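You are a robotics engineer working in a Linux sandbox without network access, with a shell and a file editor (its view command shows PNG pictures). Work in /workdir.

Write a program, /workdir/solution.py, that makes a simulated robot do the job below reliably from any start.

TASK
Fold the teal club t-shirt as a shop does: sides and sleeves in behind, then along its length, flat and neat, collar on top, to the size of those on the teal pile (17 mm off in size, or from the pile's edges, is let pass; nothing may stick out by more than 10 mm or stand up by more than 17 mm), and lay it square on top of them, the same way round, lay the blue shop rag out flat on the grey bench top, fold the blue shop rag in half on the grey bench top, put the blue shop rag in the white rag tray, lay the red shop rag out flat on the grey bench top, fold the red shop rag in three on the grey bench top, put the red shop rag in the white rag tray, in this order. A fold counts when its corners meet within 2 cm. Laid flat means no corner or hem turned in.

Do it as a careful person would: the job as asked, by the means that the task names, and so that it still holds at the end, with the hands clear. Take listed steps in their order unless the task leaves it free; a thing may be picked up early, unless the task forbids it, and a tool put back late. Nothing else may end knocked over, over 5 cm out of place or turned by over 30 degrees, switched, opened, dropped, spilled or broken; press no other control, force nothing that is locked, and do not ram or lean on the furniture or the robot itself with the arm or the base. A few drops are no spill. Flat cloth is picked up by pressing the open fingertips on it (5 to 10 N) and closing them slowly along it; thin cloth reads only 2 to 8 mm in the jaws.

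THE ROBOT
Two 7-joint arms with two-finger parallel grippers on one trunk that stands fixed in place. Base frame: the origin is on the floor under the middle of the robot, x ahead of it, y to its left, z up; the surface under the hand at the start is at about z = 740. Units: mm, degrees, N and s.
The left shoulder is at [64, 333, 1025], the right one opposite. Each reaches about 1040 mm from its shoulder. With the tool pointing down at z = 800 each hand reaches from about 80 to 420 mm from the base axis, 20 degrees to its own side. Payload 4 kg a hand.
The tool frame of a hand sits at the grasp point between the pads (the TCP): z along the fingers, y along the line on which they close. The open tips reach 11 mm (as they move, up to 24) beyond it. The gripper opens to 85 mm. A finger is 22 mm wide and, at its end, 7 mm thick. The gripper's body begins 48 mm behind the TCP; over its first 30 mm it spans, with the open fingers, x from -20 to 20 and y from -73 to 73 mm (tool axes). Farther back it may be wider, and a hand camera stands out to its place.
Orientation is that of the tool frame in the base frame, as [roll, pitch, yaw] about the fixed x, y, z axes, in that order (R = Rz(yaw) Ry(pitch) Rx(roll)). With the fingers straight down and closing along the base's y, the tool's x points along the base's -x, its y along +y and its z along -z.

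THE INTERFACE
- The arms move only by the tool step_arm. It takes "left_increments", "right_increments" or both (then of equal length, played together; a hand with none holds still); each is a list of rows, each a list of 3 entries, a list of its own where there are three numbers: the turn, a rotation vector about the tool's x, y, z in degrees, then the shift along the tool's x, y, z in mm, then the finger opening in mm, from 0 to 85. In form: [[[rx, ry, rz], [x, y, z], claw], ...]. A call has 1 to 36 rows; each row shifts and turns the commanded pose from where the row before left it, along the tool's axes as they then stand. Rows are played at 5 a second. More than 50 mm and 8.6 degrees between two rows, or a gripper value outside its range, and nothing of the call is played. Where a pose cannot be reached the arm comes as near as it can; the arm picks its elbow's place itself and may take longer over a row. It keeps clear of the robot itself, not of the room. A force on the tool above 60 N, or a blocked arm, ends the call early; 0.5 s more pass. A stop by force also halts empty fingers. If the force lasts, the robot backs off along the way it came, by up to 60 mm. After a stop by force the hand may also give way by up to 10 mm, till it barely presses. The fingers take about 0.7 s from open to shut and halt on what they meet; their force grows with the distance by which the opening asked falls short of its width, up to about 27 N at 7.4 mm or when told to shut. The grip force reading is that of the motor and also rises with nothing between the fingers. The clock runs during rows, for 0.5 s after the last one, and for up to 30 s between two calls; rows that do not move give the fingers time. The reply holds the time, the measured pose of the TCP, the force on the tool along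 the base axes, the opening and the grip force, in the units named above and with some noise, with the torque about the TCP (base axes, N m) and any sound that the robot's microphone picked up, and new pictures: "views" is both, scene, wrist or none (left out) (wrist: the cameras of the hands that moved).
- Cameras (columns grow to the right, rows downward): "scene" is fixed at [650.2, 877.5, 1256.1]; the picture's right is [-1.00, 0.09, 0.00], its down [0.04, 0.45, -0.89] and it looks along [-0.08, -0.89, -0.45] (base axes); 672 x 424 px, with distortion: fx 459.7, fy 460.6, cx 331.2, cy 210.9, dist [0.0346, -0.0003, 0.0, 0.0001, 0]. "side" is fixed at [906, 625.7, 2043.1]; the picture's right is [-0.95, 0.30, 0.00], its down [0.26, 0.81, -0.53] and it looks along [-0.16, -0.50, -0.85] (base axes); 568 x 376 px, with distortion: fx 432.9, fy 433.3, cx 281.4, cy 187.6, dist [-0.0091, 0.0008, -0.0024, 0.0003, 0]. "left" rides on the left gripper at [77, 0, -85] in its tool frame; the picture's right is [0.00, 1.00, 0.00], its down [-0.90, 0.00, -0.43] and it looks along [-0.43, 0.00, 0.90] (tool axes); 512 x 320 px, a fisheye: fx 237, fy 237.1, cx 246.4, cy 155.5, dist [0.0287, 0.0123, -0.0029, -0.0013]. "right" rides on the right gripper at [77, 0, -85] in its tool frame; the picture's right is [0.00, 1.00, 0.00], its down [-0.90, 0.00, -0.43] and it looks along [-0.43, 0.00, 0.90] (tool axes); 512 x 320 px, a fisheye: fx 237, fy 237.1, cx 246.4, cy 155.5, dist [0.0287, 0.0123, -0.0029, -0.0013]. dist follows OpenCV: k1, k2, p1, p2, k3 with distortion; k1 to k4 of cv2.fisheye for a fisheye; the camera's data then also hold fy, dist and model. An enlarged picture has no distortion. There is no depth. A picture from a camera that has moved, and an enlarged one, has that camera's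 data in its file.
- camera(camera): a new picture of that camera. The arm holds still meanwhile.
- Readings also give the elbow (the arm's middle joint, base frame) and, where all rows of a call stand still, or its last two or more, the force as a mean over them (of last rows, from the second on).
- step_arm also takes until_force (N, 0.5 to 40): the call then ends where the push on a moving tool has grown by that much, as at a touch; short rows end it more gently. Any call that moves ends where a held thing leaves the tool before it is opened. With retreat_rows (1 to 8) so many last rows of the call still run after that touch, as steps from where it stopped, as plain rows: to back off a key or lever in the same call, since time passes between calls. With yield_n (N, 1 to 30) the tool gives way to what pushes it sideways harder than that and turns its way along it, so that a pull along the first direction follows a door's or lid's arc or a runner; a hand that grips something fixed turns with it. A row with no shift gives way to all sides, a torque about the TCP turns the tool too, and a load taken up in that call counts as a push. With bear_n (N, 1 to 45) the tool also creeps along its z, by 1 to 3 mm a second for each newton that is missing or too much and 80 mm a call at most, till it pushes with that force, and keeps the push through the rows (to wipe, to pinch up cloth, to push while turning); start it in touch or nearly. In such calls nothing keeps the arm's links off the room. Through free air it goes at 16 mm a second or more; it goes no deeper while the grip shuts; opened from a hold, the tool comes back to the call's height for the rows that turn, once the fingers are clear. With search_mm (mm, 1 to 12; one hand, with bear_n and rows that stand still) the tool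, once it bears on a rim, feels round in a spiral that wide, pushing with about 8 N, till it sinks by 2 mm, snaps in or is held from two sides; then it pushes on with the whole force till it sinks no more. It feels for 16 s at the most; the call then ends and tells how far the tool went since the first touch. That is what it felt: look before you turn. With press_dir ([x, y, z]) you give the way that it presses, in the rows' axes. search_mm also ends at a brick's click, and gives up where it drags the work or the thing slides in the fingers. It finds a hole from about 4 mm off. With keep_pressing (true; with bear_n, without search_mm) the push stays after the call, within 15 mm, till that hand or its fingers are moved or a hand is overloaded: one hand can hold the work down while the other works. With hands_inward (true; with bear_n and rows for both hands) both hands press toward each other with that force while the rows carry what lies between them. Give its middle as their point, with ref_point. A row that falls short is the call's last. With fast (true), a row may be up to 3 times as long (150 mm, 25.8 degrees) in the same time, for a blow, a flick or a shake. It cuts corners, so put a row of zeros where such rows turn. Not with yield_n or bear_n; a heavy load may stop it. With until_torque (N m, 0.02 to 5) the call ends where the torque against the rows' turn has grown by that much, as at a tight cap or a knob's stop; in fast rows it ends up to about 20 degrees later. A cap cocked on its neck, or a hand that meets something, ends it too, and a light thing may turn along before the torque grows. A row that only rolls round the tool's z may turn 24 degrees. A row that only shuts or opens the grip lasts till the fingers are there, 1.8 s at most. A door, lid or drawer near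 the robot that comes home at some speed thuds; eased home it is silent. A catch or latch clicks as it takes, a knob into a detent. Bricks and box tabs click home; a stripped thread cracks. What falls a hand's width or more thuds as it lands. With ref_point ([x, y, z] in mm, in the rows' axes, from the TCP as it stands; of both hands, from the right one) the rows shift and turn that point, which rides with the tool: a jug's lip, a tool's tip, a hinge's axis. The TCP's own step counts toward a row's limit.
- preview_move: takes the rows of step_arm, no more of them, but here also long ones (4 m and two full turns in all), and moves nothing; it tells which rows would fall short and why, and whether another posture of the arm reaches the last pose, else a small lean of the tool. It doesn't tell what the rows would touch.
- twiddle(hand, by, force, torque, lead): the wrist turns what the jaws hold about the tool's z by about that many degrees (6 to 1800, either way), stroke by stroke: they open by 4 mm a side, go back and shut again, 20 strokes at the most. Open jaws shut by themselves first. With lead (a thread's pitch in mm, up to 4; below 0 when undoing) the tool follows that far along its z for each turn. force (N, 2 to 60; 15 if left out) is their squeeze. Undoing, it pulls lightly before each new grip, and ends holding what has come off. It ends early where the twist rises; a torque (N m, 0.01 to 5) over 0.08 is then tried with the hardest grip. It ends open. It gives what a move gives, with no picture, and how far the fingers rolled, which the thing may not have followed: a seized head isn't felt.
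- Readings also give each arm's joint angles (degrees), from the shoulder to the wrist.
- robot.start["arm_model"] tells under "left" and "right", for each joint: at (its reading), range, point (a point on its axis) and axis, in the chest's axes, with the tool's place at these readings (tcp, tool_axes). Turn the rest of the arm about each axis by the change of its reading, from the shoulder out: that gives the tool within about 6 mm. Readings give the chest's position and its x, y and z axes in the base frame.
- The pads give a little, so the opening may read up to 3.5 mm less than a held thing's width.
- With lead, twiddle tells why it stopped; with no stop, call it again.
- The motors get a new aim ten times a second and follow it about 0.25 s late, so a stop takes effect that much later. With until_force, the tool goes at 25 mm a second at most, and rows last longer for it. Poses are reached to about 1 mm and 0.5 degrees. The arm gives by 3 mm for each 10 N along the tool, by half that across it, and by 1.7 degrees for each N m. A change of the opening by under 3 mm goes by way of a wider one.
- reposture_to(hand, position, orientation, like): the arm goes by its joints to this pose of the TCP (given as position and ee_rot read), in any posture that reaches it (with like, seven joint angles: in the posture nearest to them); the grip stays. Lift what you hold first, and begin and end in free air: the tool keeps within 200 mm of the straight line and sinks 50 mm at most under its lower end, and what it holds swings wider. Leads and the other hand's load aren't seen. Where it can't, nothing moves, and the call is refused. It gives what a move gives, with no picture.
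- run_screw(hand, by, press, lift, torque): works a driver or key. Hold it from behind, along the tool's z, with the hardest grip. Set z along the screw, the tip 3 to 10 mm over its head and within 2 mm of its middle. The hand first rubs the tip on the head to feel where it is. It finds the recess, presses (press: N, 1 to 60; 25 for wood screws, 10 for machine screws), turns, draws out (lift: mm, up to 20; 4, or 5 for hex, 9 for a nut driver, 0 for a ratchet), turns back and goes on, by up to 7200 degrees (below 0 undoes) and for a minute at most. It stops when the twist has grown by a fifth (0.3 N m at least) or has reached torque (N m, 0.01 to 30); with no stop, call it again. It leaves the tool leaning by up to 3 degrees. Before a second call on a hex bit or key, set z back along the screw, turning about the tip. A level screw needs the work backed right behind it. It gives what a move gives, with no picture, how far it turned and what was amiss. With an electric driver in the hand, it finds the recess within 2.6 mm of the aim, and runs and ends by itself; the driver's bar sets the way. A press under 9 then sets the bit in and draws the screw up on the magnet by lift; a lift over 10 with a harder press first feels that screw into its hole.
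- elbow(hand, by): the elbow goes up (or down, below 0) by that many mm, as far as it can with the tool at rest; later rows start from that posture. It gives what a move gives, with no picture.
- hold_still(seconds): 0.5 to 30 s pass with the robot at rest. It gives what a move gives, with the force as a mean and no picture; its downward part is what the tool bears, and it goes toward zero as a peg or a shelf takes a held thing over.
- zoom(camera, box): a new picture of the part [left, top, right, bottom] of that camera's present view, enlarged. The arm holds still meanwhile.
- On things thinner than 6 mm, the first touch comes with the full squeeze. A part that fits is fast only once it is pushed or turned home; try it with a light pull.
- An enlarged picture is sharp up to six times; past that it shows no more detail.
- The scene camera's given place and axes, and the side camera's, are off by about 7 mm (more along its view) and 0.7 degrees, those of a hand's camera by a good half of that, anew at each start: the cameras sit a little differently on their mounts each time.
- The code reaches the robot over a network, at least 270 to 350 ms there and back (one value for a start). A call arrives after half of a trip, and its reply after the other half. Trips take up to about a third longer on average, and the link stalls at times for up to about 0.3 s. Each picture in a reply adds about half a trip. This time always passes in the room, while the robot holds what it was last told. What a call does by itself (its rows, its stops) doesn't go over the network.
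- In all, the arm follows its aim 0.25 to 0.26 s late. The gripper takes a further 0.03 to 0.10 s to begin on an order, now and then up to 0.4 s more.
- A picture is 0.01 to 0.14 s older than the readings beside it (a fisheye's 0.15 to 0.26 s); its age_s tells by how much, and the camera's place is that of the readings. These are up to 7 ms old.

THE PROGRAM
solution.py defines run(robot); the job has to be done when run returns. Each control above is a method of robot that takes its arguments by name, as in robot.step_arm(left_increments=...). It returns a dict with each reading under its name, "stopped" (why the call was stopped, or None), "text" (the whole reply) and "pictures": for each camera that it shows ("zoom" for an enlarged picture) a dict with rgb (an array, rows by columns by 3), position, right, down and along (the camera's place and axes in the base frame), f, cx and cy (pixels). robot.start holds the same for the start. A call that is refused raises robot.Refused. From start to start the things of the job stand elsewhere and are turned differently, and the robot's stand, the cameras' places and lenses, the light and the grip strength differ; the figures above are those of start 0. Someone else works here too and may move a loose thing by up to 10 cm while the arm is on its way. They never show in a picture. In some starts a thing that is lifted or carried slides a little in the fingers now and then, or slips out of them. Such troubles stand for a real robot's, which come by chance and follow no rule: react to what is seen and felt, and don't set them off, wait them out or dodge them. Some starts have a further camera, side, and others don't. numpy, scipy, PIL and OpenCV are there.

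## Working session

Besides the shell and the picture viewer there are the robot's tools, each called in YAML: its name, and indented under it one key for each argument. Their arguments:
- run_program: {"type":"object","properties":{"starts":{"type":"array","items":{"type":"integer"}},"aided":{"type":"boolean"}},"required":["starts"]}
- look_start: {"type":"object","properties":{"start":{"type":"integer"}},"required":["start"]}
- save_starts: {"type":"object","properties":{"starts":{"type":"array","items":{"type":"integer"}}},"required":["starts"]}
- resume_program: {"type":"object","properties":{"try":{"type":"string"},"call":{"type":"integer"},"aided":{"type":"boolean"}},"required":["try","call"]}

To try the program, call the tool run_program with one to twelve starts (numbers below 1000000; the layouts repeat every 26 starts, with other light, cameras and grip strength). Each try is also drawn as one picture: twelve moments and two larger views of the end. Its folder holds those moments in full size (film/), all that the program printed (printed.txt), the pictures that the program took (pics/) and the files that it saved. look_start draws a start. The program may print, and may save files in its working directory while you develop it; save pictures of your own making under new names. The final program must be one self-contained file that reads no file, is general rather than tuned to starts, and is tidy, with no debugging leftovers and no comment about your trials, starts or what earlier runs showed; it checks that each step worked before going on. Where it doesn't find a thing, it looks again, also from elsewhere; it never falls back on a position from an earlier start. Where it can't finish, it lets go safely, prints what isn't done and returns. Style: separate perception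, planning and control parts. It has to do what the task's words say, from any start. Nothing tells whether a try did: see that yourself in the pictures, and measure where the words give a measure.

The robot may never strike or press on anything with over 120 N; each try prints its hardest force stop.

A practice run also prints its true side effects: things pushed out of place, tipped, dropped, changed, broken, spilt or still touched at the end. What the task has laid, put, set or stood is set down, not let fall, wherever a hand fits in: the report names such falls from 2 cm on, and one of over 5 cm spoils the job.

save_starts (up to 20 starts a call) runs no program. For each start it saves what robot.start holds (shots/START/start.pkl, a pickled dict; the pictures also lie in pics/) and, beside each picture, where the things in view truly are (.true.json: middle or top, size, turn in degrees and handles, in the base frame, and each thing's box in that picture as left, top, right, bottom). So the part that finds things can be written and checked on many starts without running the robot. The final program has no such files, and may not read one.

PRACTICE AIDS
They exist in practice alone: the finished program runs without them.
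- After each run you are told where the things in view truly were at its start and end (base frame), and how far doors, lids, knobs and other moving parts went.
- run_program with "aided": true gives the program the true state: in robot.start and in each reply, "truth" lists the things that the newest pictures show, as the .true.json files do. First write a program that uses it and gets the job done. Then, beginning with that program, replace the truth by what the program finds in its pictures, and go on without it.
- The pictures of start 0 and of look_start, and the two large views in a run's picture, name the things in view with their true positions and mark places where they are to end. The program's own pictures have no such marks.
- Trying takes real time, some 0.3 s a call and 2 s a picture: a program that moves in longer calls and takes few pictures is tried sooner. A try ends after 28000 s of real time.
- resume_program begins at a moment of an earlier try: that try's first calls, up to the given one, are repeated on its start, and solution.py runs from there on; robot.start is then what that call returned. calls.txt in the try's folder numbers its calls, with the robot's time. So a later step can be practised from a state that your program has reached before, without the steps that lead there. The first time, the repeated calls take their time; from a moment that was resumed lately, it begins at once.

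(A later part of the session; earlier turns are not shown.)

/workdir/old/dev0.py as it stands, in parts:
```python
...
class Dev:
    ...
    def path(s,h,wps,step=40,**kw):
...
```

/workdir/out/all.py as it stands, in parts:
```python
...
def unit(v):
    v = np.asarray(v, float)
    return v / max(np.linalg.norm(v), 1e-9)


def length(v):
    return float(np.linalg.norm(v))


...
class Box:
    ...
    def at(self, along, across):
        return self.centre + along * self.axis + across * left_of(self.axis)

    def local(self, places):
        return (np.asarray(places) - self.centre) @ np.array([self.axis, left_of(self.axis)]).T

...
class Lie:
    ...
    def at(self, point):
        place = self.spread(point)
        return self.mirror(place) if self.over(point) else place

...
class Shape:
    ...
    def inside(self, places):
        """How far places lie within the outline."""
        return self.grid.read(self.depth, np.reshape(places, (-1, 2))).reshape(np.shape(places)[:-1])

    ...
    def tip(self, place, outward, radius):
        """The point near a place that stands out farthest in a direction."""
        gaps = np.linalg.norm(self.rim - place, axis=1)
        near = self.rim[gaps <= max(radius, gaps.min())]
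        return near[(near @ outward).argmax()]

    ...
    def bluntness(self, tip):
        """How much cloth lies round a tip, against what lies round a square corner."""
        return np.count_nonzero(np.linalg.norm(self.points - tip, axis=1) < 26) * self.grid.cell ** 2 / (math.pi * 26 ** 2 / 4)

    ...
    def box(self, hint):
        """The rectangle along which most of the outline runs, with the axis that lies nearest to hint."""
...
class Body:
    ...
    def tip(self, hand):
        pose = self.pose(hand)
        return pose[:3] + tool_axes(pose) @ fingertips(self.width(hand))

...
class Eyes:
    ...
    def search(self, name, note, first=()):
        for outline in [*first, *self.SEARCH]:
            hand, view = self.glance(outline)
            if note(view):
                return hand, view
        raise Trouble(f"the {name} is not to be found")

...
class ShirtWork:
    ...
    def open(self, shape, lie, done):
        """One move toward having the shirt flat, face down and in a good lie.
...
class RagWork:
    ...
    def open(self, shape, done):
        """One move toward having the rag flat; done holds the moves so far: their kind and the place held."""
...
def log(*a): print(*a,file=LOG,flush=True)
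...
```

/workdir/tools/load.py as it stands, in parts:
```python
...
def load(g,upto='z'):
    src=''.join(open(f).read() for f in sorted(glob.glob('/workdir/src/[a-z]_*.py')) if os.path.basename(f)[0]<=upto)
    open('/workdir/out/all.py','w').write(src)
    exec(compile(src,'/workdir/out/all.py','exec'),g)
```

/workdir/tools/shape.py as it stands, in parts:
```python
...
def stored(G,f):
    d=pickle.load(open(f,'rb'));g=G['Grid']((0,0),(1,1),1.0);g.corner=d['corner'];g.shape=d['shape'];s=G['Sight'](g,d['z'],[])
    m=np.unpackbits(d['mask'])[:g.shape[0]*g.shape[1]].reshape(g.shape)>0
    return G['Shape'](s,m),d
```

```bash
cd /workdir; for r in 013 014 015 016 017 018 019 020 021; do echo == $r; grep -h -c "fold the blue" runs/${r}_start*/log.txt 2>/dev/null | tr '\n' ' '; done; cat exp/e19.py; cat tools/t_rc.py
```

```text
== 013
0 == 014
0 == 015
0 == 016
0 == 017
0 == 018
0 == 019
1 1 1 1 1 1 1 1 1 1 1 1 == 020
0 0 0 0 0 0 0 0 1 0 1 0 == 021
1 0 1 0 1 0 0 0 1 0 1 0 def pat(J,spots,force,floor=BENCH+30):
    B=J.body
    for p in spots:
        h='left' if p[1]>0 else 'right';arm=B.arms[h];yaw=arm.yaws(p,0)[0]
        pose=arm.posed((*p,floor+12),yaw,point=fingertips(20))
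        if length(B.pose(h)[:3]-pose[:3])<160: B.go({h:[pose]})
        else: B.travel({h:pose},{h:20})
        B.play({h:[shifted(pose,(0.3*(k%2),0),-min(k+1,3)*5) for k in range(8)]},bear_n=force)
        B.follow({h:[shifted(B.pose(h),up=35)]})
def main(J,start):
    J.eyes.survey()
    k=[0,1,2,3,5,7,8,9,11,14,15,19].index(start) if start is not None else 0
    V.update([dict(),dict(swipe=45,mwipe=40),dict(sw=44,sd=34,swipe=45,mw=44,md=36,mwipe=40),dict(sw=40,sd=24,swipe=38,md=28,mwipe=35)][k%4])
    V.update([dict(tlean=25),dict(tlean=0,pw=44,pd=34),dict(tlean=35,pw=44,pd=30,ps=66)][k%3])
    V['sunroll']=k%2==0
    S=ShirtWork(J)
    try:
        S.clear_pile();shape,lie=S.flatten();shape,box=S.fold(shape,lie);V['wrel']=30;shape,box=S.put_away(shape,box)
    except Trouble as e:
        log('TROUBLE',e);J.fingers.put_down();sh=J.eyes.look('teal')
        try: J.draw_out('teal',sh,[tip_grip(sh,t) for t in farthest_tips(sh,sh.centre)],400,np.array([900.,30.]),(90,270));J.eyes.look('teal',np.array([[750,-200],[950,200],[750,200.]]))
        except Trouble as e: log('TROUBLE',e);J.fingers.put_down()
    V['wrel']=20
    G=[dict(var='V1',tip='pleat',tipw=50,tipd=55,sc=42,hw=44,hd=34),dict(var='V2',tip='across',tipw=44,tipd=35,sc=14,hw=60,hd=52),dict(var='V3',tip='across',tipw=70,tipd=62,sc=55,hw=48,hd=38),dict(var='V4',tip='across',tipw=44,tipd=35,sc=14,hw=44,hd=34)]
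    A={0.8:V['arc'],1.0:((0.15,0.5,0),(0.5,1.0,0),(0.78,0.8,0.5),(0.94,0.38,1),(1.0,0.0,1))}
    for c,n in(('blue',2),('red',3)):
        V.update(G[(k+2*(n-2))%4],moves=7);W=RagWork(J,c,n)
        if n==3: V.update([dict(cw=44,cd=34,cunroll=True),dict(cw=44,cd=34,cunroll=False,cforth=10),dict(cw=50,cd=42,cunroll=True,dip=4)][k%3],zb=(0,-10)[k%2],arc=A[(0.8,1.0)[k//2%2]],back=0)
        else: V.update([dict(cw=44,cd=34),dict(cw=36,cd=24,dip=3,cslide=1)][k//4%2])
        log('VAR',c,*['%s=%s'%(a,V[a]) for a in('var','zb','cw','cd','cunroll','dip')],V['arc'][1][1])
        try:
            try: shape=W.flatten()
            except Trouble as e:
                log('TROUBLE',e);J.fingers.put_down();shape=J.eyes.look(c)
                if shape.area<64000: return
            shape,box=W.fold(shape);W.put_away(shape,box)
        except Trouble as e: log('TROUBLE',e);J.fingers.put_down();return
        V.update(dip=0,cslide=0)
    J.eyes.look('blue',J.room.tray.outline(),z=TRAY_FLOOR+4)
import sys,glob,re;sys.path.insert(0,'tools');from load import load;load(globals());from shape import stored
sc=float(sys.argv[1]);ims=[]
for a in sys.argv[2:]:
    r,s,n=a.split(':');sh,d=stored(globals(),f'runs/{r}_start{s}/s{int(n):02d}.pkl');t=d['truth'];im=cv2.imdecode(d['colours'],1)
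    b=Box.around(sh.rim,(1,0));b=sh.box(b.axis if b.size[0]<b.size[1]+30 else left_of(b.axis))
    X,Y=np.meshgrid(np.arange(b.size[0]/2+16,-b.size[0]/2-16,-1/sc),np.arange(155,-155,-1/sc),indexing='ij');P=b.centre+X[...,None]*b.axis+Y[...,None]*left_of(b.axis)
    o=np.clip(cv2.remap(im,sh.grid.index(P)[...,::-1].astype(np.float32),None,cv2.INTER_CUBIC)*1.5,0,255).astype(np.uint8)
    if t:
        for c in t['own_corners']:
            l=b.local(c[:2]);p=(int((155-l[1])*sc),int((b.size[0]/2+16-l[0])*sc));cv2.circle(o,p,3,(0,255,0),-1);cv2.putText(o,'%d'%(c[2]-740),(p[0]+(4 if p[0]<200 else -24),p[1]+14),0,0.45,(0,255,255),1)
    cv2.putText(o,a,(int(120*sc),14),0,0.5,(0,255,255),1);ims.append(o)
k=int(2000/ims[0].shape[1]);R=[]
for i in range(0,len(ims),k):
    r=ims[i:i+k];H=max(x.shape[0] for x in r);R.append(np.hstack([np.pad(x,((0,H-x.shape[0]),(0,2),(0,0))) for x in r]))
W=max(r.shape[1] for r in R);cv2.imwrite('out/c.png',np.vstack([np.pad(r,((0,2),(0,W-r.shape[1]),(0,0))) for r in R]))
```

```bash
cd /workdir; python3 tools/t_rag.py 019 020 021 2>&1 | cut -c1-190; grep -l "fold the blue\|fold.*blue" runs/*/log.txt | tr '\n' ' '; cat exp/e18.py | head -40
```

```text
019:0:13 fol b red {'hem': 'alo box [112. 145.] ext [138. 195.] w [ 89. 100. 113.  90.  73.] out 40 gap 22 blunt 1.58 a 17.0 | true [42. 57.] top 60.0
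019:0:15 fol r red {'hem': 'alo box [119. 227.] ext [140. 257.] w [ 79. 111. 135. 107.  76.] out 23 gap 45 blunt 1.99 a 24.8 | true [70. 88.] top 54.0
019:1:13 fol b blue {'hem': 'be box [129. 262.] ext [155. 305.] w [ 70. 131. 139. 124. 105.] out 27 gap 49 blunt 2.00 a 31.6 | true [75. 95.] top 33.0
019:1:14 put b blue {'hem': 'be box [123. 230.] ext [152. 273.] w [144. 133. 119. 104.  80.] out 36 gap 35 blunt 1.42 a 29.6 | true [121. 127.] top 39.0
019:1:25 fol r red {'hem': 'beh box [120. 183.] ext [186. 209.] w [118. 181. 123. 107.  93.] out 39 gap 18 blunt 1.43 a 25.5 | true [26. 67.] top 34.0
019:11:13 fol b blue {'hem': 'al box [137. 274.] ext [139. 276.] w [130. 138. 137. 135. 126.] out 1 gap 13 blunt 1.31 a 37.3 | true [21. 29.] top 31.0
019:11:14 put b red {'hem': 'alo box [112. 151.] ext [138. 193.] w [ 85.  88. 112.  93.  72.] out 33 gap 32 blunt 1.66 a 17.0 | true [42. 58.] top 60.0
019:11:24 fol r red {'hem': 'alo box [ 96. 260.] ext [172. 294.] w [102.  87.  96. 106.  97.] out 40 gap 40 blunt 1.92 a 26.7 | true [45. 92.] top 40.0
019:11:25 put r red {'hem': 'alo box [102. 265.] ext [130. 282.] w [ 78.  98. 107.  95.  51.] out 25 gap 37 blunt 1.86 a 24.8 | true [ 53. 101.] top 46.0
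019:15:13 fol b blue {'hem': 'al box [129. 210.] ext [146. 236.] w [122. 140. 134.  84.  60.] out 16 gap 41 blunt 1.78 a 25.2 | true [56. 57.] top 46.0
019:15:14 put b blue {'hem': 'al box [122. 224.] ext [136. 244.] w [ 99. 118. 128.  89.  57.] out 14 gap 32 blunt 1.56 a 24.8 | true [61. 75.] top 47.0
019:15:25 fol r red {'hem': 'alo box [127. 270.] ext [135. 277.] w [118. 127. 129. 124. 120.] out 6 gap 18 blunt 1.45 a 33.8 | true [ 8. 20.] top 28.0
019:15:26 put r red {'hem': 'alo box [133. 244.] ext [166. 282.] w [141. 140. 135. 116.  97.] out 24 gap 23 blunt 1.50 a 32.4 | true [ 69. 126.] top 37.0
019:19:13 fol b blue {'hem': 'be box [112. 214.] ext [152. 230.] w [ 58.  88. 112. 110.  81.] out 32 gap 46 blunt 2.00 a 21.7 | true [ 82. 102.] top 53.0
019:19:24 fol r red {'hem': 'beh box [110. 272.] ext [133. 279.] w [ 85. 113. 107. 107. 131.] out 19 gap 23 blunt 1.36 a 30.6 | true [12. 42.] top 34.0
019:19:25 put r red {'hem': 'beh box [148. 275.] ext [161. 287.] w [152. 156. 148. 145. 140.] out 10 gap 17 blunt 1.21 a 40.4 | true [23. 67.] top 22.0
019:2:13 fol b blue {'hem': 'al box [135. 276.] ext [137. 279.] w [125. 131. 134. 135. 133.] out 2 gap 16 blunt 1.47 a 36.7 | true [ 8. 31.] top 20.0
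019:2:24 fol r red {'hem': 'alo box [122. 267.] ext [129. 276.] w [ 75. 108. 128. 125. 113.] out 5 gap 32 blunt 1.63 a 30.2 | true [44. 63.] top 32.0
019:2:25 put r red {'hem': 'alo box [131. 250.] ext [187. 281.] w [119. 169. 127. 130.  95.] out 33 gap 27 blunt 1.85 a 35.2 | true [42. 68.] top 47.0
019:3:13 fol b blue {'hem': 'be box [163. 258.] ext [180. 268.] w [176. 166. 162. 138. 105.] out 15 gap 55 blunt 1.65 a 39.3 | true [29. 96.] top 31.0
019:3:24 fol r red {'hem': 'beh box [112. 265.] ext [168. 343.] w [119. 118. 107. 115.  59.] out 43 gap 43 blunt 2.06 a 29.9 | true [76. 98.] top 34.0
019:5:13 fol b blue {'hem': 'al box [158. 200.] ext [200. 249.] w [149. 193. 155. 118.  99.] out 39 gap 49 blunt 2.00 a 33.3 | true [ 56. 150.] top 31.0
019:5:24 fol r red {'hem': 'alo box [164. 170.] ext [183. 202.] w [120. 146. 165. 147. 109.] out 19 gap 46 blunt 1.84 a 25.4 | true [43. 92.] top 46.0
019:7:13 fol b blue {'hem': 'be box [120. 225.] ext [142. 243.] w [ 82. 141. 120.  96.  96.] out 18 gap 19 blunt 1.80 a 26.6 | true [33. 77.] top 46.0
019:7:24 fol r red {'hem': 'beh box [129. 214.] ext [178. 254.] w [110. 130. 129. 147. 154.] out 38 gap 21 blunt 1.49 a 29.7 | true [47. 61.] top 38.0
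019:7:25 put r red {'hem': 'beh box [202. 249.] ext [223. 270.] w [144. 165. 199. 213. 193.] out 14 gap 53 blunt 1.65 a 48.0 | true [ 14. 142.] top 46.0
019:8:13 fol b blue {'hem': 'al box [135. 215.] ext [158. 241.] w [115. 142. 136. 123. 111.] out 24 gap 35 blunt 1.73 a 28.7 | true [17. 52.] top 30.0
019:8:14 put b blue {'hem': 'al box [136. 205.] ext [151. 246.] w [113. 100. 138. 147. 130.] out 31 gap 48 blunt 1.55 a 26.6 | true [72. 84.] top 48.0
019:8:25 fol r red {'hem': 'alo box [ 88. 276.] ext [ 97. 278.] w [88. 88. 88. 87. 91.] out 7 gap 8 blunt 1.25 a 24.5 | true [35. 45.] top 18.0
019:8:26 put r red {'hem': 'alo box [ 69. 268.] ext [126. 290.] w [ 56.  57.  75. 107.  95.] out 34 gap 26 blunt 1.88 a 21.5 | true [28. 80.] top 44.0
019:9:13 fol b red {'hem': 'beh box [112. 152.] ext [139. 194.] w [ 84.  87. 113.  93.  71.] out 34 gap 31 blunt 1.62 a 17.2 | true [42. 58.] top 60.0
019:9:23 fol r red {'hem': 'beh box [ 83. 186.] ext [118. 200.] w [ 81. 116.  70.  67.  30.] out 20 gap 34 blunt 1.61 a 15.9 | true [41. 72.] top 36.0
020:14:11 fol r red {'hem': 'beh box [113. 274.] ext [140. 280.] w [134. 126. 113. 107.  97.] out 14 gap 29 blunt 1.20 a 31.4 | true [19. 50.] top 24.0
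020:14:12 put r red {'hem': 'beh box [112. 255.] ext [133. 262.] w [ 93. 109.  93. 114. 104.] out 12 gap 40 blunt 1.65 a 26.9 | true [113. 119.] top 49.0
020:5:11 fol b blue {'hem': 'be box [133. 270.] ext [136. 278.] w [134. 133. 134. 126. 121.] out 4 gap 9 blunt 1.19 a 35.6 | true [27. 50.] top 28.0
020:5:12 put b blue {'hem': 'be box [126. 263.] ext [142. 272.] w [ 94. 105. 126. 136. 128.] out 12 gap 22 blunt 1.46 a 32.2 | true [25. 74.] top 34.0
020:8:11 fol b blue {'hem': 'al box [138. 276.] ext [142. 280.] w [136. 138. 137. 137. 138.] out 3 gap 6 blunt 1.33 a 38.4 | true [5. 9.] top 24.0
020:8:12 put b blue {'hem': 'al box [107. 274.] ext [113. 281.] w [108. 108. 108. 106. 107.] out 7 gap 5 blunt 1.23 a 29.7 | true [21. 26.] top 26.0
021:0:18 fol b blue {} {'carry' box [135. 274.] ext [142. 278.] w [134. 135. 136. 135. 136.] out 5 gap 5 blunt 1.29 a 37.4 | true [ 7. 17.] top 15.0
021:0:19 put b blue {} {'carry' box [132. 275.] ext [136. 278.] w [135. 134. 132. 125. 132.] out 2 gap 8 blunt 1.38 a 36.4 | true [10. 14.] top 17.0
021:0:20 put b blue {} {'carry' box [130. 260.] ext [145. 294.] w [134. 133. 130. 128. 120.] out 30 gap 10 blunt 1.36 a 35.1 | true [ 56. 104.] top 29.0
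021:11:18 fol b blue {'cs': 110, box [136. 276.] ext [139. 280.] w [137. 135. 136. 137. 135.] out 3 gap 11 blunt 1.61 a 37.8 | true [ 7. 29.] top 18.0
021:11:19 put b blue {'cs': 110, box [133. 283.] ext [138. 286.] w [132. 133. 133. 133. 121.] out 3 gap 12 blunt 1.24 a 37.5 | true [20. 33.] top 15.0
021:11:20 put b blue {'cs': 110, box [135. 274.] ext [142. 286.] w [131. 137. 135. 134. 127.] out 6 gap 17 blunt 1.69 a 36.8 | true [26. 37.] top 22.0
021:15:18 fol b blue {'carry': ' box [137. 277.] ext [140. 280.] w [132. 138. 138. 138. 136.] out 2 gap 10 blunt 1.24 a 38.0 | true [16. 44.] top 20.0
021:15:19 put b blue {'carry': ' box [121. 266.] ext [144. 280.] w [126. 123. 117. 121. 118.] out 21 gap 16 blunt 1.46 a 32.6 | true [33. 60.] top 43.0
021:15:20 put b blue {'carry': ' box [131. 269.] ext [143. 276.] w [125. 135. 132. 126. 114.] out 10 gap 17 blunt 1.55 a 34.9 | true [14. 41.] top 30.0
021:19:18 fol r red {'carry': 'e box [129. 277.] ext [137. 279.] w [117. 122. 135. 133. 120.] out 7 gap 15 blunt 1.49 a 34.6 | true [22. 29.] top 17.0
021:19:19 put r red {'carry': 'e box [112. 281.] ext [124. 292.] w [112. 107. 118. 106.  95.] out 7 gap 26 blunt 1.49 a 30.7 | true [28. 47.] top 39.0
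021:19:20 put r red {'carry': 'e box [138. 281.] ext [146. 289.] w [143. 140. 138. 137. 132.] out 7 gap 13 blunt 1.35 a 38.8 | true [22. 35.] top 26.0
021:3:18 fol r red {'carry': 'e box [107. 276.] ext [124. 280.] w [114. 107. 107. 108. 113.] out 16 gap 13 blunt 1.49 a 30.2 | true [13. 34.] top 24.0
021:3:19 put r red {'carry': 'e box [106. 266.] ext [127. 275.] w [ 82.  98. 105. 121. 117.] out 12 gap 20 blunt 1.52 a 28.1 | true [26. 52.] top 25.0
021:5:18 fol b blue {'cw': 36,  box [137. 273.] ext [142. 280.] w [131. 136. 137. 137. 134.] out 6 gap 17 blunt 1.28 a 37.4 | true [19. 24.] top 20.0
021:5:19 put b blue {'cw': 36,  box [136. 274.] ext [138. 278.] w [134. 137. 137. 136. 136.] out 2 gap 2 blunt 1.16 a 37.7 | true [18. 21.] top 21.0
021:5:20 put b blue {'cw': 36,  box [134. 272.] ext [138. 277.] w [133. 135. 135. 135. 131.] out 4 gap 8 blunt 1.56 a 36.5 | true [10. 29.] top 28.0
021:7:14 fol r red {'cw': 36, ' box [130. 271.] ext [138. 276.] w [119. 127. 130. 133. 133.] out 5 gap 11 blunt 1.24 a 35.2 | true [ 8. 12.] top 21.0
021:7:15 put r red {'cw': 36, ' box [149. 262.] ext [162. 281.] w [145. 150. 150. 146. 133.] out 11 gap 22 blunt 1.45 a 39.5 | true [13. 35.] top 35.0
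021:7:16 put r red {'cw': 36, ' box [129. 266.] ext [147. 294.] w [104. 127. 127. 133. 106.] out 20 gap 26 blunt 1.46 a 34.6 | true [42. 44.] top 40.0
021:8:18 fol b blue {'carry': ' box [154. 273.] ext [158. 277.] w [148. 153. 153. 153. 151.] out 3 gap 9 blunt 1.17 a 41.9 | true [36. 51.] top 12.0
021:8:19 put b blue {'carry': ' box [146. 260.] ext [151. 285.] w [105. 138. 148. 148. 133.] out 13 gap 19 blunt 1.16 a 36.3 | true [37. 57.] top 41.0
runs/019_start0/log.txt runs/019_start1/log.txt runs/019_start11/log.txt runs/019_start14/log.txt runs/019_start15/log.txt runs/019_start19/log.txt runs/019_start2/log.txt runs/019_start3/log.txt runs/019_start5/log.txt runs/019_start7/log.txt runs/019_start8/log.txt runs/019_start9/log.txt runs/020_start5/log.txt runs/020_start8/log.txt runs/021_start0/log.txt runs/021_start11/log.txt runs/021_start15/log.txt runs/021_start5/log.txt runs/021_start8/log.txt runs/022_start0/log.txt runs/022_start1/log.txt runs/022_start14/log.txt runs/022_start15/log.txt runs/022_start19/log.txt runs/022_start2/log.txt runs/022_start3/log.txt runs/022_start5/log.txt runs/022_start7/log.txt runs/022_start8/log.txt def main(J,start):
    J.eyes.survey()
    sh=J.eyes.look('teal')
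    J.draw_out('teal',sh,[tip_grip(sh,t) for t in farthest_tips(sh,sh.centre)],400,np.array([900.,30.]),(90,270));J.room.cloths['teal']=J.eyes.look('teal',np.array([[750,-200],[950,200],[750,200.]]))
    base=dict(hem='square',hrel='unroll',uback=40,uforth=12,uside=1.2,hw=44,hd=34,kpress=5)
    FL=dict(sq=dict(),dg=dict(hem='diag',uside=2),al=dict(hem='along',hrel='spread',c=28,inset=12),sq55=dict(uback=55),dg55=dict(hem='diag',uback=55,uside=2),sqp3=dict(uback=30,kpress=3,hd=30,hw=40))
    k=[0,1,2,3,5,7,8,9,11,14,15,19].index(start) if start is not None else 0
    c,n=(('blue',2),('red',3))[k%2];k//=2
    def nxt(shape,flat,done):
        i=sum(m[0] in('hem','part') for m in done);name=list(FL)[(i+k)%6];V.update(base);V.update(FL[name],var=name)
        return flat and i>=6
    W=RagWork(J,c,n);V.update(next=nxt,moves=14)
    E=dict(carry='edge',cw=44,cd=34,cs=85,dip=0,cslide=0,tlean=0,rel='unroll',uback=40,uforth=8,kpress=5,drag3=8,back=6)
    S=dict(E,carry='ends',dip=3,toff=0,uforth=0)
    T=[(E,dict(S,dip=0)),(S,E),(dict(E,cw=36,cd=24,cslide=1,dip=3,uback=28),dict(S,dip=6)),(dict(S,dip=5,toff=-25 if n==2 else 0),dict(E,cslide=1,dip=3)),(dict(E,cs=110,cslide=0.5,dip=2),S),(dict(S,cw=40,cd=28,dip=2,uback=30),dict(E,cs=110,uback=30))][k]
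    log('VAR',c,*[{a:b for a,b in t.items() if E.get(a)!=b} for t in T])
    try:
        try: shape=W.flatten()
        except Trouble as e:
            log('TROUBLE',e);J.fingers.put_down();shape=J.eyes.look(c)
            if shape.area<64000: return
        V.update(rel='stroke',zb=(12,20,28)[k%3]);shape,box=W.fold(shape)
        V.update(T[0]);shape,box=W.put_away(shape,box,Box((480,20),(0,1),TRAY_SIZE))
        V.update(T[1]);W.put_away(shape,box)
    except Trouble as e: log('TROUBLE',e);J.fingers.put_down()
```

```bash
cd /workdir; cat > tools/t_half.py <<'E'
import sys,glob,re;sys.path.insert(0,'tools');from load import load;load(globals());from shape import stored
np.set_printoptions(precision=0,suppress=True,linewidth=200)
for f in [g for a in sys.argv[1:] for g in sorted(glob.glob(f'runs/{a}*/log.txt'))]:
    last='';var='';pn=None;plans=[]
    for l in open(f):
        if l.startswith('VAR'): var=l[4:].strip()
        if l.startswith('PLAN'): last=l.split('#')[0][5:];plans.append((l,pn))
        if l.startswith('PINCHED'): pin=l.split()[1:]
        if l.startswith('LOOK'):
            n=int(l.split()[1])
            if re.match('fold the (blue|red)',last):
                sh,d=stored(globals(),f.replace('log.txt','s%02d.pkl'%n));t=d['truth'];sh0,d0=stored(globals(),f.replace('log.txt','s%02d.pkl'%pn));t0=d0['truth']
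                if t and t0 and sh0.area>66000:
                    m=re.findall(r'\[\s*(-?\d+)\.\s+(-?\d+)\.\] \[[^\]]*\] -> \[\s*(-?\d+)\.\s+(-?\d+)\.\]',plans[-1][0]);m=np.array(m,float);way=unit((m[:,2:]-m[:,:2]).mean(0))
                    b=sh.box(way);b0=sh0.box(way);C=np.array(t['own_corners'],float);C0=np.array(t0['own_corners'],float)
                    L0=b0.local(C0[:,:2]);L=b.local(C[:,:2]);o=np.lexsort((L0[:,1]>0,L0[:,0]>0))
                    print(f[5:-8].replace('_start',':')+':%d'%n,last[9:13],var[:30],'box',b.size,'pin',pin,'prev',plans[-2][0][5:14])
                    for i in o: print('     ','lead' if L0[i,0]>0 else 'rear','flat',np.abs(L0[i])-136,'z%d'%(C0[i,2]-740),' folded',np.array([L[i,0]+b.size[0]/2,b.size[1]/2-abs(L[i,1])]),'z%d'%(C[i,2]-740))
            pn=n;last=''
E
python3 tools/t_half.py 019 020 021 022
```

```text
Traceback (most recent call last):
  File "/workdir/tools/t_half.py", line 17, in <module>
    print(f[5:-8].replace('_start',':')+':%d'%n,last[9:13],var[:30],'box',b.size,'pin',pin,'prev',plans[-2][0][5:14])
                                                                                       ^^^
NameError: name 'pin' is not defined. Did you mean: 'pn'?
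```

```bash
cd /workdir; sed -i "s/last='';var='';pn=None/pin='';last='';var='';pn=None/" tools/t_half.py; python3 tools/t_half.py 019 020 021 022
```

```text
019:11:13 blue blue {'hem': 'along'} {'zb': 1 box [137. 274.] pin  prev lay_out #
      rear flat [-6.  5.] z1  folded [-1. -1.] z1
      rear flat [-21. -12.] z22  folded [17. 15.] z31
      lead flat [-23. -21.] z12  folded [15. 23.] z1
      lead flat [ 2. -9.] z12  folded [0. 2.] z1
019:15:25 red  red {'hem': 'along', 'c': 26,  box [127. 270.] pin  prev lay_out #
      rear flat [ 2. -9.] z1  folded [2. 5.] z1
      rear flat [-3. -7.] z1  folded [-8.  1.] z1
      lead flat [-6.  1.] z1  folded [124.  -3.] z1
      lead flat [-22.  -8.] z2  folded [110.  10.] z1
020:14:11 red  red {'hem': 'behind'} {'zb': 1 box [113. 274.] pin  prev lay_out #
      rear flat [-53. -38.] z1  folded [34. 37.] z14
      rear flat [-5. -3.] z9  folded [-16.   4.] z8
      lead flat [ 4. -7.] z5  folded [126.  14.] z12
      lead flat [ 0. -7.] z1  folded [123.   9.] z1
020:5:11 blue blue {'hem': 'behind', 'tin':  box [133. 270.] pin  prev lay_out #
      rear flat [-19. -11.] z15  folded [27. 18.] z15
      rear flat [-2. -0.] z1  folded [-0.  0.] z1
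      lead flat [-0.  3.] z6  folded [11. -4.] z3
      lead flat [-13. -14.] z20  folded [39. 31.] z1
020:8:11 blue blue {'hem': 'along', 'c': 28, box [138. 276.] pin  prev lay_out #
      rear flat [-4. -0.] z1  folded [0. 4.] z4
      rear flat [-5. -7.] z20  folded [8. 5.] z24
      lead flat [5. 2.] z6  folded [ 4. -4.] z1
      lead flat [-33. -14.] z1  folded [3. 6.] z1
021:0:18 blue blue {} {'carry': 'ends', 'ufo box [135. 274.] pin ['2.3', '2.0'] prev lay_out #
      rear flat [-5. -1.] z1  folded [2. 1.] z4
      rear flat [ 0. -1.] z1  folded [2. 3.] z7
      lead flat [-12.  -5.] z14  folded [ 8. -3.] z1
      lead flat [-15. -12.] z1  folded [ 7. 19.] z5
021:11:18 blue blue {'cs': 110, 'dip': 2, 'cs box [136. 276.] pin ['2.3', '2.4'] prev lay_out #
      rear flat [4. 1.] z1  folded [-1. -3.] z1
      rear flat [-11.  -5.] z1  folded [7. 9.] z1
      lead flat [ -7. -12.] z12  folded [15. 22.] z8
      lead flat [  2. -10.] z11  folded [11.  3.] z2
021:15:18 blue blue {'carry': 'ends', 'cw': 4 box [137. 277.] pin ['2.2', '2.4'] prev lay_out #
      rear flat [2. 3.] z3  folded [-2.  0.] z1
      rear flat [-12. -17.] z17  folded [16. 19.] z20
      lead flat [-27. -12.] z1  folded [31. 30.] z2
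      lead flat [ -3. -12.] z13  folded [5. 8.] z1
021:19:18 red  red {'carry': 'ends', 'cw': 40 box [129. 277.] pin ['5.8', '2.3'] prev lay_out #
      rear flat [-9.  2.] z14  folded [3. 1.] z14
      rear flat [-9. -8.] z1  folded [7. 9.] z1
      lead flat [-36.  -8.] z1  folded [102.  12.] z1
      lead flat [-26.  -5.] z1  folded [108.   9.] z1
021:3:18 red  red {'carry': 'ends', 'dip': 3 box [107. 276.] pin ['2.2', '2.3'] prev lay_out #
      rear flat [-16.   8.] z1  folded [ 4. -5.] z1
      rear flat [-16.  -9.] z1  folded [ 4. 12.] z1
      lead flat [ -2. -21.] z7  folded [120.  31.] z3
      lead flat [ 1. -3.] z1  folded [107.   1.] z1
021:5:18 blue blue {'cw': 36, 'cd': 24, 'dip box [137. 273.] pin ['2.5', '2.2'] prev lay_out #
      rear flat [ 0. -3.] z6  folded [5. 0.] z12
      rear flat [-21. -11.] z1  folded [20. 11.] z1
      lead flat [ -9. -11.] z15  folded [21. 19.] z1
      lead flat [ 2. -1.] z1  folded [25. -7.] z5
021:7:14 red  red {'cw': 36, 'cd': 24, 'dip' box [130. 271.] pin ['1.9', '2.5'] prev lay_out #
      rear flat [  2. -14.] z1  folded [2. 5.] z1
      rear flat [-9.  3.] z1  folded [12. -0.] z1
      lead flat [-2. -1.] z1  folded [138.   4.] z2
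      lead flat [-5.  3.] z1  folded [128.  -1.] z1
021:8:18 blue blue {'carry': 'ends', 'dip':  box [154. 273.] pin ['6.6', '2.2'] prev lay_out #
      rear flat [  8. -17.] z9  folded [4. 5.] z7
      rear flat [ 1. -3.] z1  folded [ 4. -1.] z7
      lead flat [-10.  -0.] z10  folded [39. -3.] z1
      lead flat [-33. -15.] z11  folded [51. 18.] z1
022:0:18 blue blue var=V1 zb=0 cw=44 cd=34 c box [138. 274.] pin ['2.2', '2.3'] prev lay the b
      rear flat [-4.  2.] z7  folded [ 3. -1.] z8
      rear flat [-1.  0.] z1  folded [-2.  3.] z1
      lead flat [-7. -8.] z16  folded [9. 2.] z1
      lead flat [  4. -11.] z7  folded [27. -3.] z1
022:1:20 blue blue var=V2 zb=0 cw=44 cd=34 c box [135. 278.] pin ['2.5', '2.4'] prev lay the b
      rear flat [-1. -8.] z1  folded [-2.  3.] z1
      rear flat [4. 0.] z5  folded [-2.  2.] z13
      lead flat [0. 2.] z8  folded [ 1. -4.] z1
      lead flat [-13. -16.] z20  folded [16. 31.] z1
022:1:26 red  red var=V4 zb=-10 cw=44 cd=34  box [ 87. 288.] pin ['2.7', '4.8'] prev lay the r
      rear flat [-3.  3.] z1  folded [ 2. 14.] z17
      rear flat [3. 0.] z1  folded [6. 1.] z20
      lead flat [-14.   7.] z2  folded [63. -4.] z1
      lead flat [ -3. -11.] z1  folded [87. 25.] z1
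022:14:16 blue blue var=V2 zb=0 cw=44 cd=34 c box [136. 278.] pin ['2.6', '2.3'] prev lay the b
      rear flat [-7.  0.] z1  folded [5. 5.] z4
      rear flat [-1.  2.] z3  folded [ 5. -2.] z7
      lead flat [-7.  6.] z1  folded [ 2. -2.] z2
      lead flat [-5. -5.] z1  folded [4. 8.] z6
022:14:22 red  red var=V4 zb=-10 cw=44 cd=34  box [ 88. 279.] pin ['6.5', '2.5'] prev lay the r
      rear flat [-2.  2.] z5  folded [-2.  9.] z11
      rear flat [-4. -4.] z1  folded [7. 3.] z18
      lead flat [-1.  2.] z1  folded [95.  2.] z1
      lead flat [0. 1.] z1  folded [88.  8.] z1
022:15:21 blue blue var=V3 zb=0 cw=44 cd=34 c box [135. 273.] pin ['2.1', '2.3'] prev lay the b
      rear flat [-2. -2.] z1  folded [31.  1.] z3
      rear flat [-2.  4.] z1  folded [-2.  2.] z2
      lead flat [ 4. -0.] z1  folded [ 2. -6.] z2
      lead flat [-2. -7.] z1  folded [0. 3.] z1
022:2:22 blue blue var=V3 zb=0 cw=44 cd=34 c box [165. 272.] pin ['2.4', '2.9'] prev lay the b
      rear flat [ 0. -3.] z4  folded [ 2. -2.] z1
      rear flat [  9. -13.] z3  folded [ 2. -1.] z1
      lead flat [-5.  3.] z1  folded [100. -24.] z1
      lead flat [-33. -31.] z1  folded [81. 53.] z4
022:3:17 blue blue var=V4 zb=0 cw=44 cd=34 c box [137. 275.] pin ['2.5', '2.8'] prev lay the b
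      rear flat [-4.  5.] z1  folded [4. 2.] z2
      rear flat [ 0. -5.] z2  folded [1. 3.] z5
      lead flat [-2. -2.] z5  folded [ 7. -2.] z1
      lead flat [2. 0.] z5  folded [-0.  1.] z1
022:5:16 blue blue var=V1 zb=0 cw=36 cd=24 c box [137. 270.] pin ['2.4', '2.3'] prev lay the b
      rear flat [-7. -2.] z1  folded [10.  5.] z1
      rear flat [-4. -0.] z1  folded [ 6. -1.] z1
      lead flat [-4.  4.] z1  folded [36. -0.] z10
      lead flat [ 1. -5.] z1  folded [34. -3.] z2
022:7:19 blue blue var=V2 zb=0 cw=36 cd=24 c box [143. 273.] pin ['2.4', '1.9'] prev lay the b
      rear flat [-8.  1.] z1  folded [13.  0.] z1
      rear flat [1. 1.] z1  folded [-2. -1.] z1
      lead flat [2. 3.] z3  folded [39. -2.] z1
      lead flat [ 1. -7.] z3  folded [104.  13.] z1
022:7:25 red  red var=V4 zb=-10 cw=50 cd=42  box [ 99. 273.] pin ['4.1', '5.0'] prev lay the r
      rear flat [-2. -2.] z2  folded [38.  5.] z6
      rear flat [-0. -3.] z1  folded [16.  3.] z10
      lead flat [-3.  2.] z1  folded [64. -5.] z1
      lead flat [ 2. -0.] z1  folded [88.  3.] z1
022:8:18 blue blue var=V3 zb=0 cw=36 cd=24 c box [136. 274.] pin ['2.9', '2.4'] prev lay the b
      rear flat [0. 1.] z5  folded [-1. -2.] z7
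      rear flat [ 2. -5.] z1  folded [-0.  3.] z5
      lead flat [ 0. -6.] z5  folded [0. 3.] z1
      lead flat [-2. -9.] z13  folded [1. 2.] z1
022:8:26 red  red var=V1 zb=0 cw=44 cd=34 cu box [ 85. 277.] pin ['2.6', '6.7'] prev lay the r
      rear flat [-3.  1.] z5  folded [2. 1.] z23
      rear flat [ 2. -3.] z3  folded [3. 6.] z25
      lead flat [ -5. -10.] z10  folded [94. 10.] z1
      lead flat [ 1. -7.] z14  folded [87.  1.] z1
```

```bash
cd /workdir; cat > tools/t_fl.py <<'E'
import sys,glob,re;sys.path.insert(0,'tools');from load import load;load(globals());from shape import stored
np.set_printoptions(precision=0,suppress=True,linewidth=200)
for f in [g for a in sys.argv[1:] for g in sorted(glob.glob(f'runs/{a}*/log.txt'))]:
    last=[]
    for l in open(f):
        if l.startswith('KIND'): last.append(l.split()[1])
        if l.startswith('PLAN iron'): last.append('iron'+re.search(r'\[[^\]]*\]',l).group(0))
        if l.startswith('FLAT'): print('          FLAT')
        if l.startswith('LOOK'):
            n=int(l.split()[1]);c=l.split()[2]
            if c!='teal':
                sh,d=stored(globals(),f.replace('log.txt','s%02d.pkl'%n));t=d['truth']
                if t and sh.area>66000:
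                    b=sh.box((1,0));C=np.array(t['own_corners'],float);L=b.local(C[:,:2]);s=''
                    for q in((1,1),(1,-1),(-1,-1),(-1,1)):
                        q=np.array(q);i=np.linalg.norm(L-136*q,axis=1).argmin();P=b.at(*(q*b.size/2));w=unit(P-b.centre)
                        s+=' | %3.0f z%-2d g%-2.0f b%.2f'%(length(L[i]-136*q),C[i,2]-740,-sh.inside(P),sh.bluntness(sh.tip(P,w,40)))
                    print(f[5:-8].replace('_start',':')+':%d'%n,c[0],'%.1f'%(sh.area/1000),b.size,'top',int(t['top_z']-740),s,*last)
                elif last: print(f[5:-8].replace('_start',':')+':%d'%n,c[0],'%.1f'%(sh.area/1000),*last)
            last=[]
E
python3 tools/t_fl.py 022
```

```text
022:0:15 b 34.4 draw
022:0:16 b 40.5 draw
022:0:17 b 73.2 [271. 272.] top 16  |   5 z7  g4  b1.18 |   1 z1  g2  b1.14 |  12 z7  g7  b1.17 |  11 z16 g7  b1.09 hem
          FLAT
022:0:21 r 39.3 draw
022:0:22 r 31.2 slant
022:0:23 r 32.3 draw
022:0:24 r 35.7 draw
022:0:25 r 29.9 draw
022:0:26 r 42.7 slant
022:0:27 r 24.0 draw
022:1:14 b 40.1 draw
022:1:15 b 54.5 hem
022:1:16 b 73.1 [271. 270.] top 20  |  19 z20 g12 b1.52 |   1 z6  g2  b1.06 |   6 z2  g3  b1.26 |   4 z7  g3  b0.91 hem
022:1:17 b 73.2 [271. 272.] top 20  |  18 z20 g12 b1.56 |   3 z6  g2  b1.10 |   4 z1  g2  b1.24 |   7 z4  g7  b0.98 hem
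022:1:18 b 72.9 [269. 273.] top 20  |  14 z2  g15 b1.19 |   3 z1  g4  b1.28 |   3 z5  g1  b1.05 |  25 z20 g10 b1.51 hem
022:1:19 b 74.4 [273. 275.] top 20  |   8 z1  g11 b1.16 |   4 z5  g-1 b1.13 |  21 z20 g9  b1.39 |   2 z8  g1  b1.22 hem
          FLAT
022:1:23 r 39.1 draw
022:1:24 r 38.8 slant
022:1:25 r 73.3 [270. 270.] top 12  |   4 z1  g4  b1.21 |   3 z1  g-0 b1.11 |  11 z1  g8  b1.28 |  15 z2  g7  b1.27 hem
          FLAT
022:11:15 b 21.9 draw
022:11:16 b 34.1 draw
022:11:17 b 31.8 draw
022:11:18 b 36.6 draw
022:11:19 b 44.5 hem
022:11:20 b 18.4 draw
022:11:21 b 25.7 draw
022:14:13 b 45.3 draw
022:14:14 b 40.8 slant
022:14:15 b 74.5 [272. 272.] top 12  |   7 z1  g7  b1.38 |   2 z3  g0  b1.12 |   7 z1  g7  b1.37 |   9 z1  g5  b1.18 hem
          FLAT
022:14:19 r 37.9 draw
022:14:20 r 58.7 slant
022:14:21 r 74.8 [272. 273.] top 10  |   2 z5  g1  b1.21 |   6 z1  g8  b1.20 |   1 z1  g1  b1.17 |   3 z1  g2  b1.17 hem
          FLAT
022:15:17 b 31.8 draw
022:15:18 b 47.6 hem
022:15:19 b 49.3 hem
022:15:20 b 72.3 [266. 269.] top 17  |   2 z1  g4  b1.18 |   4 z1  g1  b1.12 |   7 z1  g4  b1.17 |   4 z1  g1  b1.21 hem
          FLAT
022:15:24 r 21.8 draw
022:15:25 r 29.4 draw
022:15:26 r 33.2 hem
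022:15:27 r 25.1 draw
022:15:28 r 28.0 draw
022:15:29 r 24.0 draw
022:15:30 r 34.6 draw
022:19:15 b 23.7 draw
022:19:16 b 28.9 draw
022:19:17 b 42.5 draw
022:19:18 b 74.2 [272. 273.] top 12  |   6 z12 g4  b1.04 |   3 z3  g1  b1.07 |   5 z1  g4  b1.23 |   3 z3  g1  b1.06 hem
          FLAT
022:2:15 b 53.8 draw
022:2:16 b 70.9 [257. 273.] top 19  |   8 z1  g-4 b1.08 |  15 z4  g5  b1.10 |  13 z1  g4  b1.24 |  23 z1  g21 b1.55 hem
022:2:17 b 55.2 part
022:2:18 b 70.0 [267. 263.] top 23  |   8 z5  g4  b1.13 |  10 z1  g8  b1.07 |  24 z1  g20 b1.67 |   0 z1  g-1 b1.15 hem
022:2:19 b 57.2 hem
022:2:20 b 72.6 [269. 273.] top 18  |  11 z1  g6  b1.17 |   8 z1  g6  b1.28 |   2 z1  g1  b1.16 |  41 z1  g24 b1.67 hem
022:2:21 b 70.7 [266. 267.] top 18  |   3 z4  g3  b1.16 |  15 z3  g8  b1.07 |  46 z1  g23 b1.57 |   6 z1  g3  b1.12 part
022:3:15 b 46.1 draw
022:3:16 b 73.1 [271. 273.] top 18  |   6 z1  g3  b1.28 |   5 z2  g5  b1.08 |   2 z5  g-1 b1.12 |   3 z5  g4  b0.93 hem
          FLAT
022:3:20 r 31.4 draw
022:3:21 r 36.0 slant
022:3:22 r 31.5 draw
022:3:23 r 26.6 draw
022:3:24 r 26.4 draw
022:3:25 r 45.8 draw
022:3:26 r 33.5 slant
022:5:13 b 40.6 draw
022:5:14 b 45.9 slant
022:5:15 b 73.8 [274. 271.] top 11  |   7 z1  g9  b1.26 |   4 z1  g5  b1.18 |   5 z1  g4  b1.24 |   6 z1  g5  b1.24 hem
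          FLAT
022:5:19 r 33.4 draw
022:5:20 r 32.7 slant
022:5:21 r 42.4 hem
022:5:22 r 36.3 slant
022:5:23 r 27.7 hem
022:5:24 r 23.7 draw
022:5:25 r 28.8 draw
022:7:15 b 30.1 draw
022:7:16 b 42.8 slant
022:7:17 b 38.2 draw
022:7:18 b 74.7 [274. 273.] top 11  |   8 z1  g8  b1.31 |   2 z1  g1  b1.20 |   7 z3  g8  b1.13 |   4 z3  g-0 b1.16 hem
          FLAT
022:7:22 r 37.5 draw
022:7:23 r 50.2 slant
022:7:24 r 74.3 [273. 271.] top 10  |   3 z2  g5  b1.15 |   3 z1  g4  b1.13 |   2 z1  g1  b1.19 |   4 z1  g4  b1.14 hem
          FLAT
022:8:15 b 28.4 draw
022:8:16 b 40.3 draw
022:8:17 b 73.6 [270. 271.] top 19  |   1 z5  g1  b1.13 |   5 z1  g3  b1.18 |   9 z13 g2  b1.14 |   6 z5  g6  b1.22 hem
          FLAT
022:8:21 r 24.0 draw
022:8:22 r 51.0 draw
022:8:23 r 60.7 part
022:8:24 r 71.2 [262. 271.] top 16  |  21 z3  g14 b1.13 |   8 z5  g3  b0.83 |   4 z3  g-0 b1.10 |  11 z1  g5  b1.25 hem
022:8:25 r 71.8 [268. 270.] top 21  |   4 z5  g3  b1.06 |   4 z3  g2  b0.98 |   7 z14 g1  b0.99 |  11 z10 g9  b0.91 hem
          FLAT
022:9:13 b 58.1 draw
022:9:14 b 75.2 [274. 274.] top 23  |  23 z23 g16 b1.62 |   2 z1  g1  b1.10 |   5 z8  g5  b1.31 |   1 z1  g4  b1.16 hem
022:9:15 b 75.4 [275. 276.] top 23  |  24 z23 g17 b1.63 |   3 z1  g1  b1.10 |  13 z10 g13 b1.43 |   4 z1  g1  b1.14 hem
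022:9:16 b 75.0 [273. 276.] top 23  |  22 z23 g17 b1.67 |   3 z2  g1  b1.10 |  14 z7  g16 b1.33 |   4 z1  g1  b1.19 part
022:9:17 b 74.6 [272. 275.] top 24  |  20 z24 g17 b1.67 |   4 z1  g3  b1.23 |  10 z12 g13 b1.59 |   3 z1  g4  b1.15 part part
022:9:18 b 41.2 slant
022:9:19 b 39.2 draw
```

```bash
cd /workdir; cat tools/seq.py; python3 tools/seq.py 0.36 022:0:21-27 022:3:20-26 022:11:15-21 022:15:24-30 022:5:19-25
```

```text
import sys,pickle,cv2,numpy as np
# seq.py scale run:start:a-b[,c] ...  one row each
sc=float(sys.argv[1]);R=[]
for a in sys.argv[2:]:
    ims=[]
    for part in a.split('+'):
        r,s,ns=part.split(':');N=[]
        for p in ns.split(','):
            q=[int(v) for v in p.split('-')];N+=range(q[0],q[-1]+1)
        for n in N:
            d=pickle.load(open(f'runs/{r}_start{s}/s{n:02d}.pkl','rb'));im=cv2.imdecode(d['colours'],1)
            m=np.unpackbits(d['mask'])[:np.prod(d['shape'])].reshape(d['shape']);ys,xs=np.nonzero(m)
            im=im[max(ys.min()-12,0):ys.max()+12,max(xs.min()-12,0):xs.max()+12]
            im=cv2.resize(im,None,fx=sc,fy=sc,interpolation=cv2.INTER_AREA if sc<1 else cv2.INTER_CUBIC);im=np.clip(im*1.3,0,255).astype(np.uint8)
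            t=d['truth'];cv2.putText(im,'%s:%d'%(s,n)+(' h%d'%(t['top_z']-740) if t else ''),(2,12),0,0.45,(0,255,255),1);ims.append(im)
    H=max(i.shape[0] for i in ims);R.append(np.hstack([np.pad(i,((0,H-i.shape[0]),(0,2),(0,0))) for i in ims]))
W=max(r.shape[1] for r in R)
im=np.vstack([np.pad(r,((0,2),(0,W-r.shape[1]),(0,0))) for r in R]);cv2.imwrite('out/c.png',im);print(im.shape)
(466, 907, 3)
```

View /workdir/out/c.png

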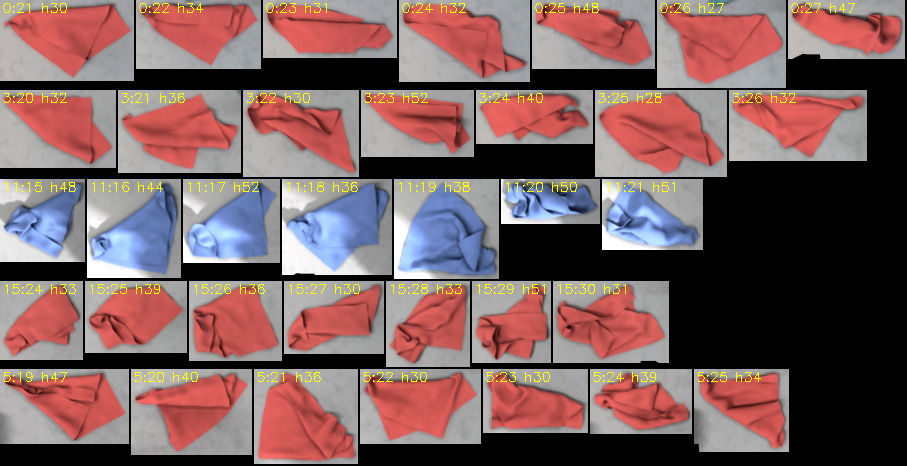

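```bash
cd /workdir; grep -l "fast" exp/*.py old/* 2>/dev/null; grep -n "fast=\|shake" exp/*.py old/*.py old/*/*.py 2>/dev/null | cut -c1-220 | head -20; grep -c "'fast'" runs/*/log.txt | grep -v ":0" | head -20; ls old
```

```text
old/dev1.py
base0.py
c_ctl.py
dev0.py
dev1.py
kin0.py
see0.py
src011
src018
src020
src021
src022
```

```bash
cd /workdir; python3 tools/seq.py 0.75 022:11:15-19+022:15:25-26 022:0:21-26 022:5:19-23+022:3:21 022:9:13-17+022:1:16-19; grep -E "^(LOOK|KIND|PLAN|PINCHED|CORNERS|SPAN|TROUBLE|AGAIN)" runs/022_start11/log.txt | sed -n '/LOOK 14/,$p' | cut -c1-200 | head -50
```

```text
(846, 2150, 3)
LOOK 14 blue t 482.1 area 17757 views 2 [[823.0, 339.0, 741.0], [840.0, 341.0, 768.0], [752.0, 469.0, 778.0], [843.0, 485.0, 741.0]] None open 0.24 top 793.0
CORNERS [839. 483.] 19 [36. 65.] [824. 269.] 37 [40. 43.]
KIND draw
PLAN draw the blue rag out #135 l [824. 279.] [183.  15.   1.] -> [480. 200.] [183.   0.   0.]
PINCHED 8.7
LOOK 15 blue t 513.5 area 21862 views 2 [[388.0, 97.0, 741.0], [494.0, 224.0, 741.0], [516.0, 111.0, 741.0], [561.0, 45.0, 763.0]] None open 0.3 top 788.0
CORNERS [440. 258.] 38 [40. 74.] [358. 114.] 20 [ 32. 115.]
KIND draw
PLAN draw the blue rag out #143 r [552.  53.] [215.  -0.   0.] -> [480. 200.] [215.   0.   0.]
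PINCHED 3.2
LOOK 16 blue t 543.4 area 34065 views 2 [[384.0, 33.0, 741.0], [636.0, 31.0, 742.0], [411.0, 32.0, 744.0], [456.0, 187.0, 767.0]] None open 0.47 top 784.0
CORNERS [481. 234.] 23 [ 52. 186.] [386.  31.] 7 [179. 200.]
KIND draw
PLAN draw the blue rag out #151 r [620.  25.] [221.  -0.   0.] -> [480. 200.] [221.   0.   0.]
PINCHED 5.2
LOOK 17 blue t 572.8 area 31767 views 2 [[415.0, 29.0, 741.0], [507.0, 218.0, 785.0], [410.0, 64.0, 741.0], [585.0, 6.0, 743.0]] None open 0.43 top 792.0
CORNERS [612.  61.] 24 [190.  60.] [412. 235.] 22 [149.  58.] [415.  30.] 7 [105. 163.] [583.   6.] 12 [57. 75.]
KIND draw
PLAN draw the blue rag out #159 r [580.  16.] [198.  -0.   0.] -> [480. 200.] [198.   0.   0.]
PINCHED 2.9
LOOK 18 blue t 600.9 area 36626 views 2 [[348.0, 143.0, 741.0], [567.0, -8.0, 741.0], [425.0, 18.0, 741.0], [480.0, 197.0, 776.0]] None open 0.5 top 776.0
CORNERS [476. 271.] 32 [177. 262.] [349. 139.] 7 [ 98. 176.] [426.  17.] 6 [63. 56.] [562. -10.] 20 [40. 94.]
KIND hem V1
PLAN lay the blue rag out #167 l [380. 111.] [145.   0.   0.] -> [420. 130.] [93.  0.  0.] r [521.   1.] [145.   0.   0.] -> [420. -50.] [93.  0.  0.]
AGAIN [('right', 1.4)]
PINCHED 2.5 8.6
SPAN 179.0961901086366 182.86216187384508
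LOOK 19 blue t 642.1 area 44497 views 2 [[392.0, 169.0, 742.0], [381.0, -99.0, 741.0], [469.0, 3.0, 754.0], [634.0, 45.0, 745.0]] None open 0.6 top 778.0
CORNERS [631.  44.] 10 [130. 119.] [392. 166.] 16 [132. 156.] [381. -99.] 12 [ 62. 125.]
KIND draw
PLAN draw the blue rag out #180 r [388. -92.] [140.   0.   0.] -> [480. 200.] [140.   0.   0.]
PINCHED 8.2
LOOK 20 blue t 672.7 area 18352 views 2 [[438.0, 70.0, 741.0], [432.0, 195.0, 760.0], [451.0, 192.0, 741.0], [451.0, 7.0, 749.0]] None open 0.24 top 790.0
CORNERS [515. 236.] 17 [45. 36.] [448.   7.] 16 [65. 58.] [506.  38.] 23 [76. 61.]
KIND draw
PLAN draw the blue rag out #187 r [451.  17.] [165.   0.   0.] -> [480. 200.] [165.   0.   0.]
PINCHED 8.4
TROUBLE the blue rag does not come to lie flat
LOOK 21 blue t 705.5 area 25719 views 2 [[575.0, 199.0, 744.0], [425.0, -5.0, 747.0], [495.0, 155.0, 758.0], [472.0, 180.0, 771.0]] None open 0.34 top 791.0
```

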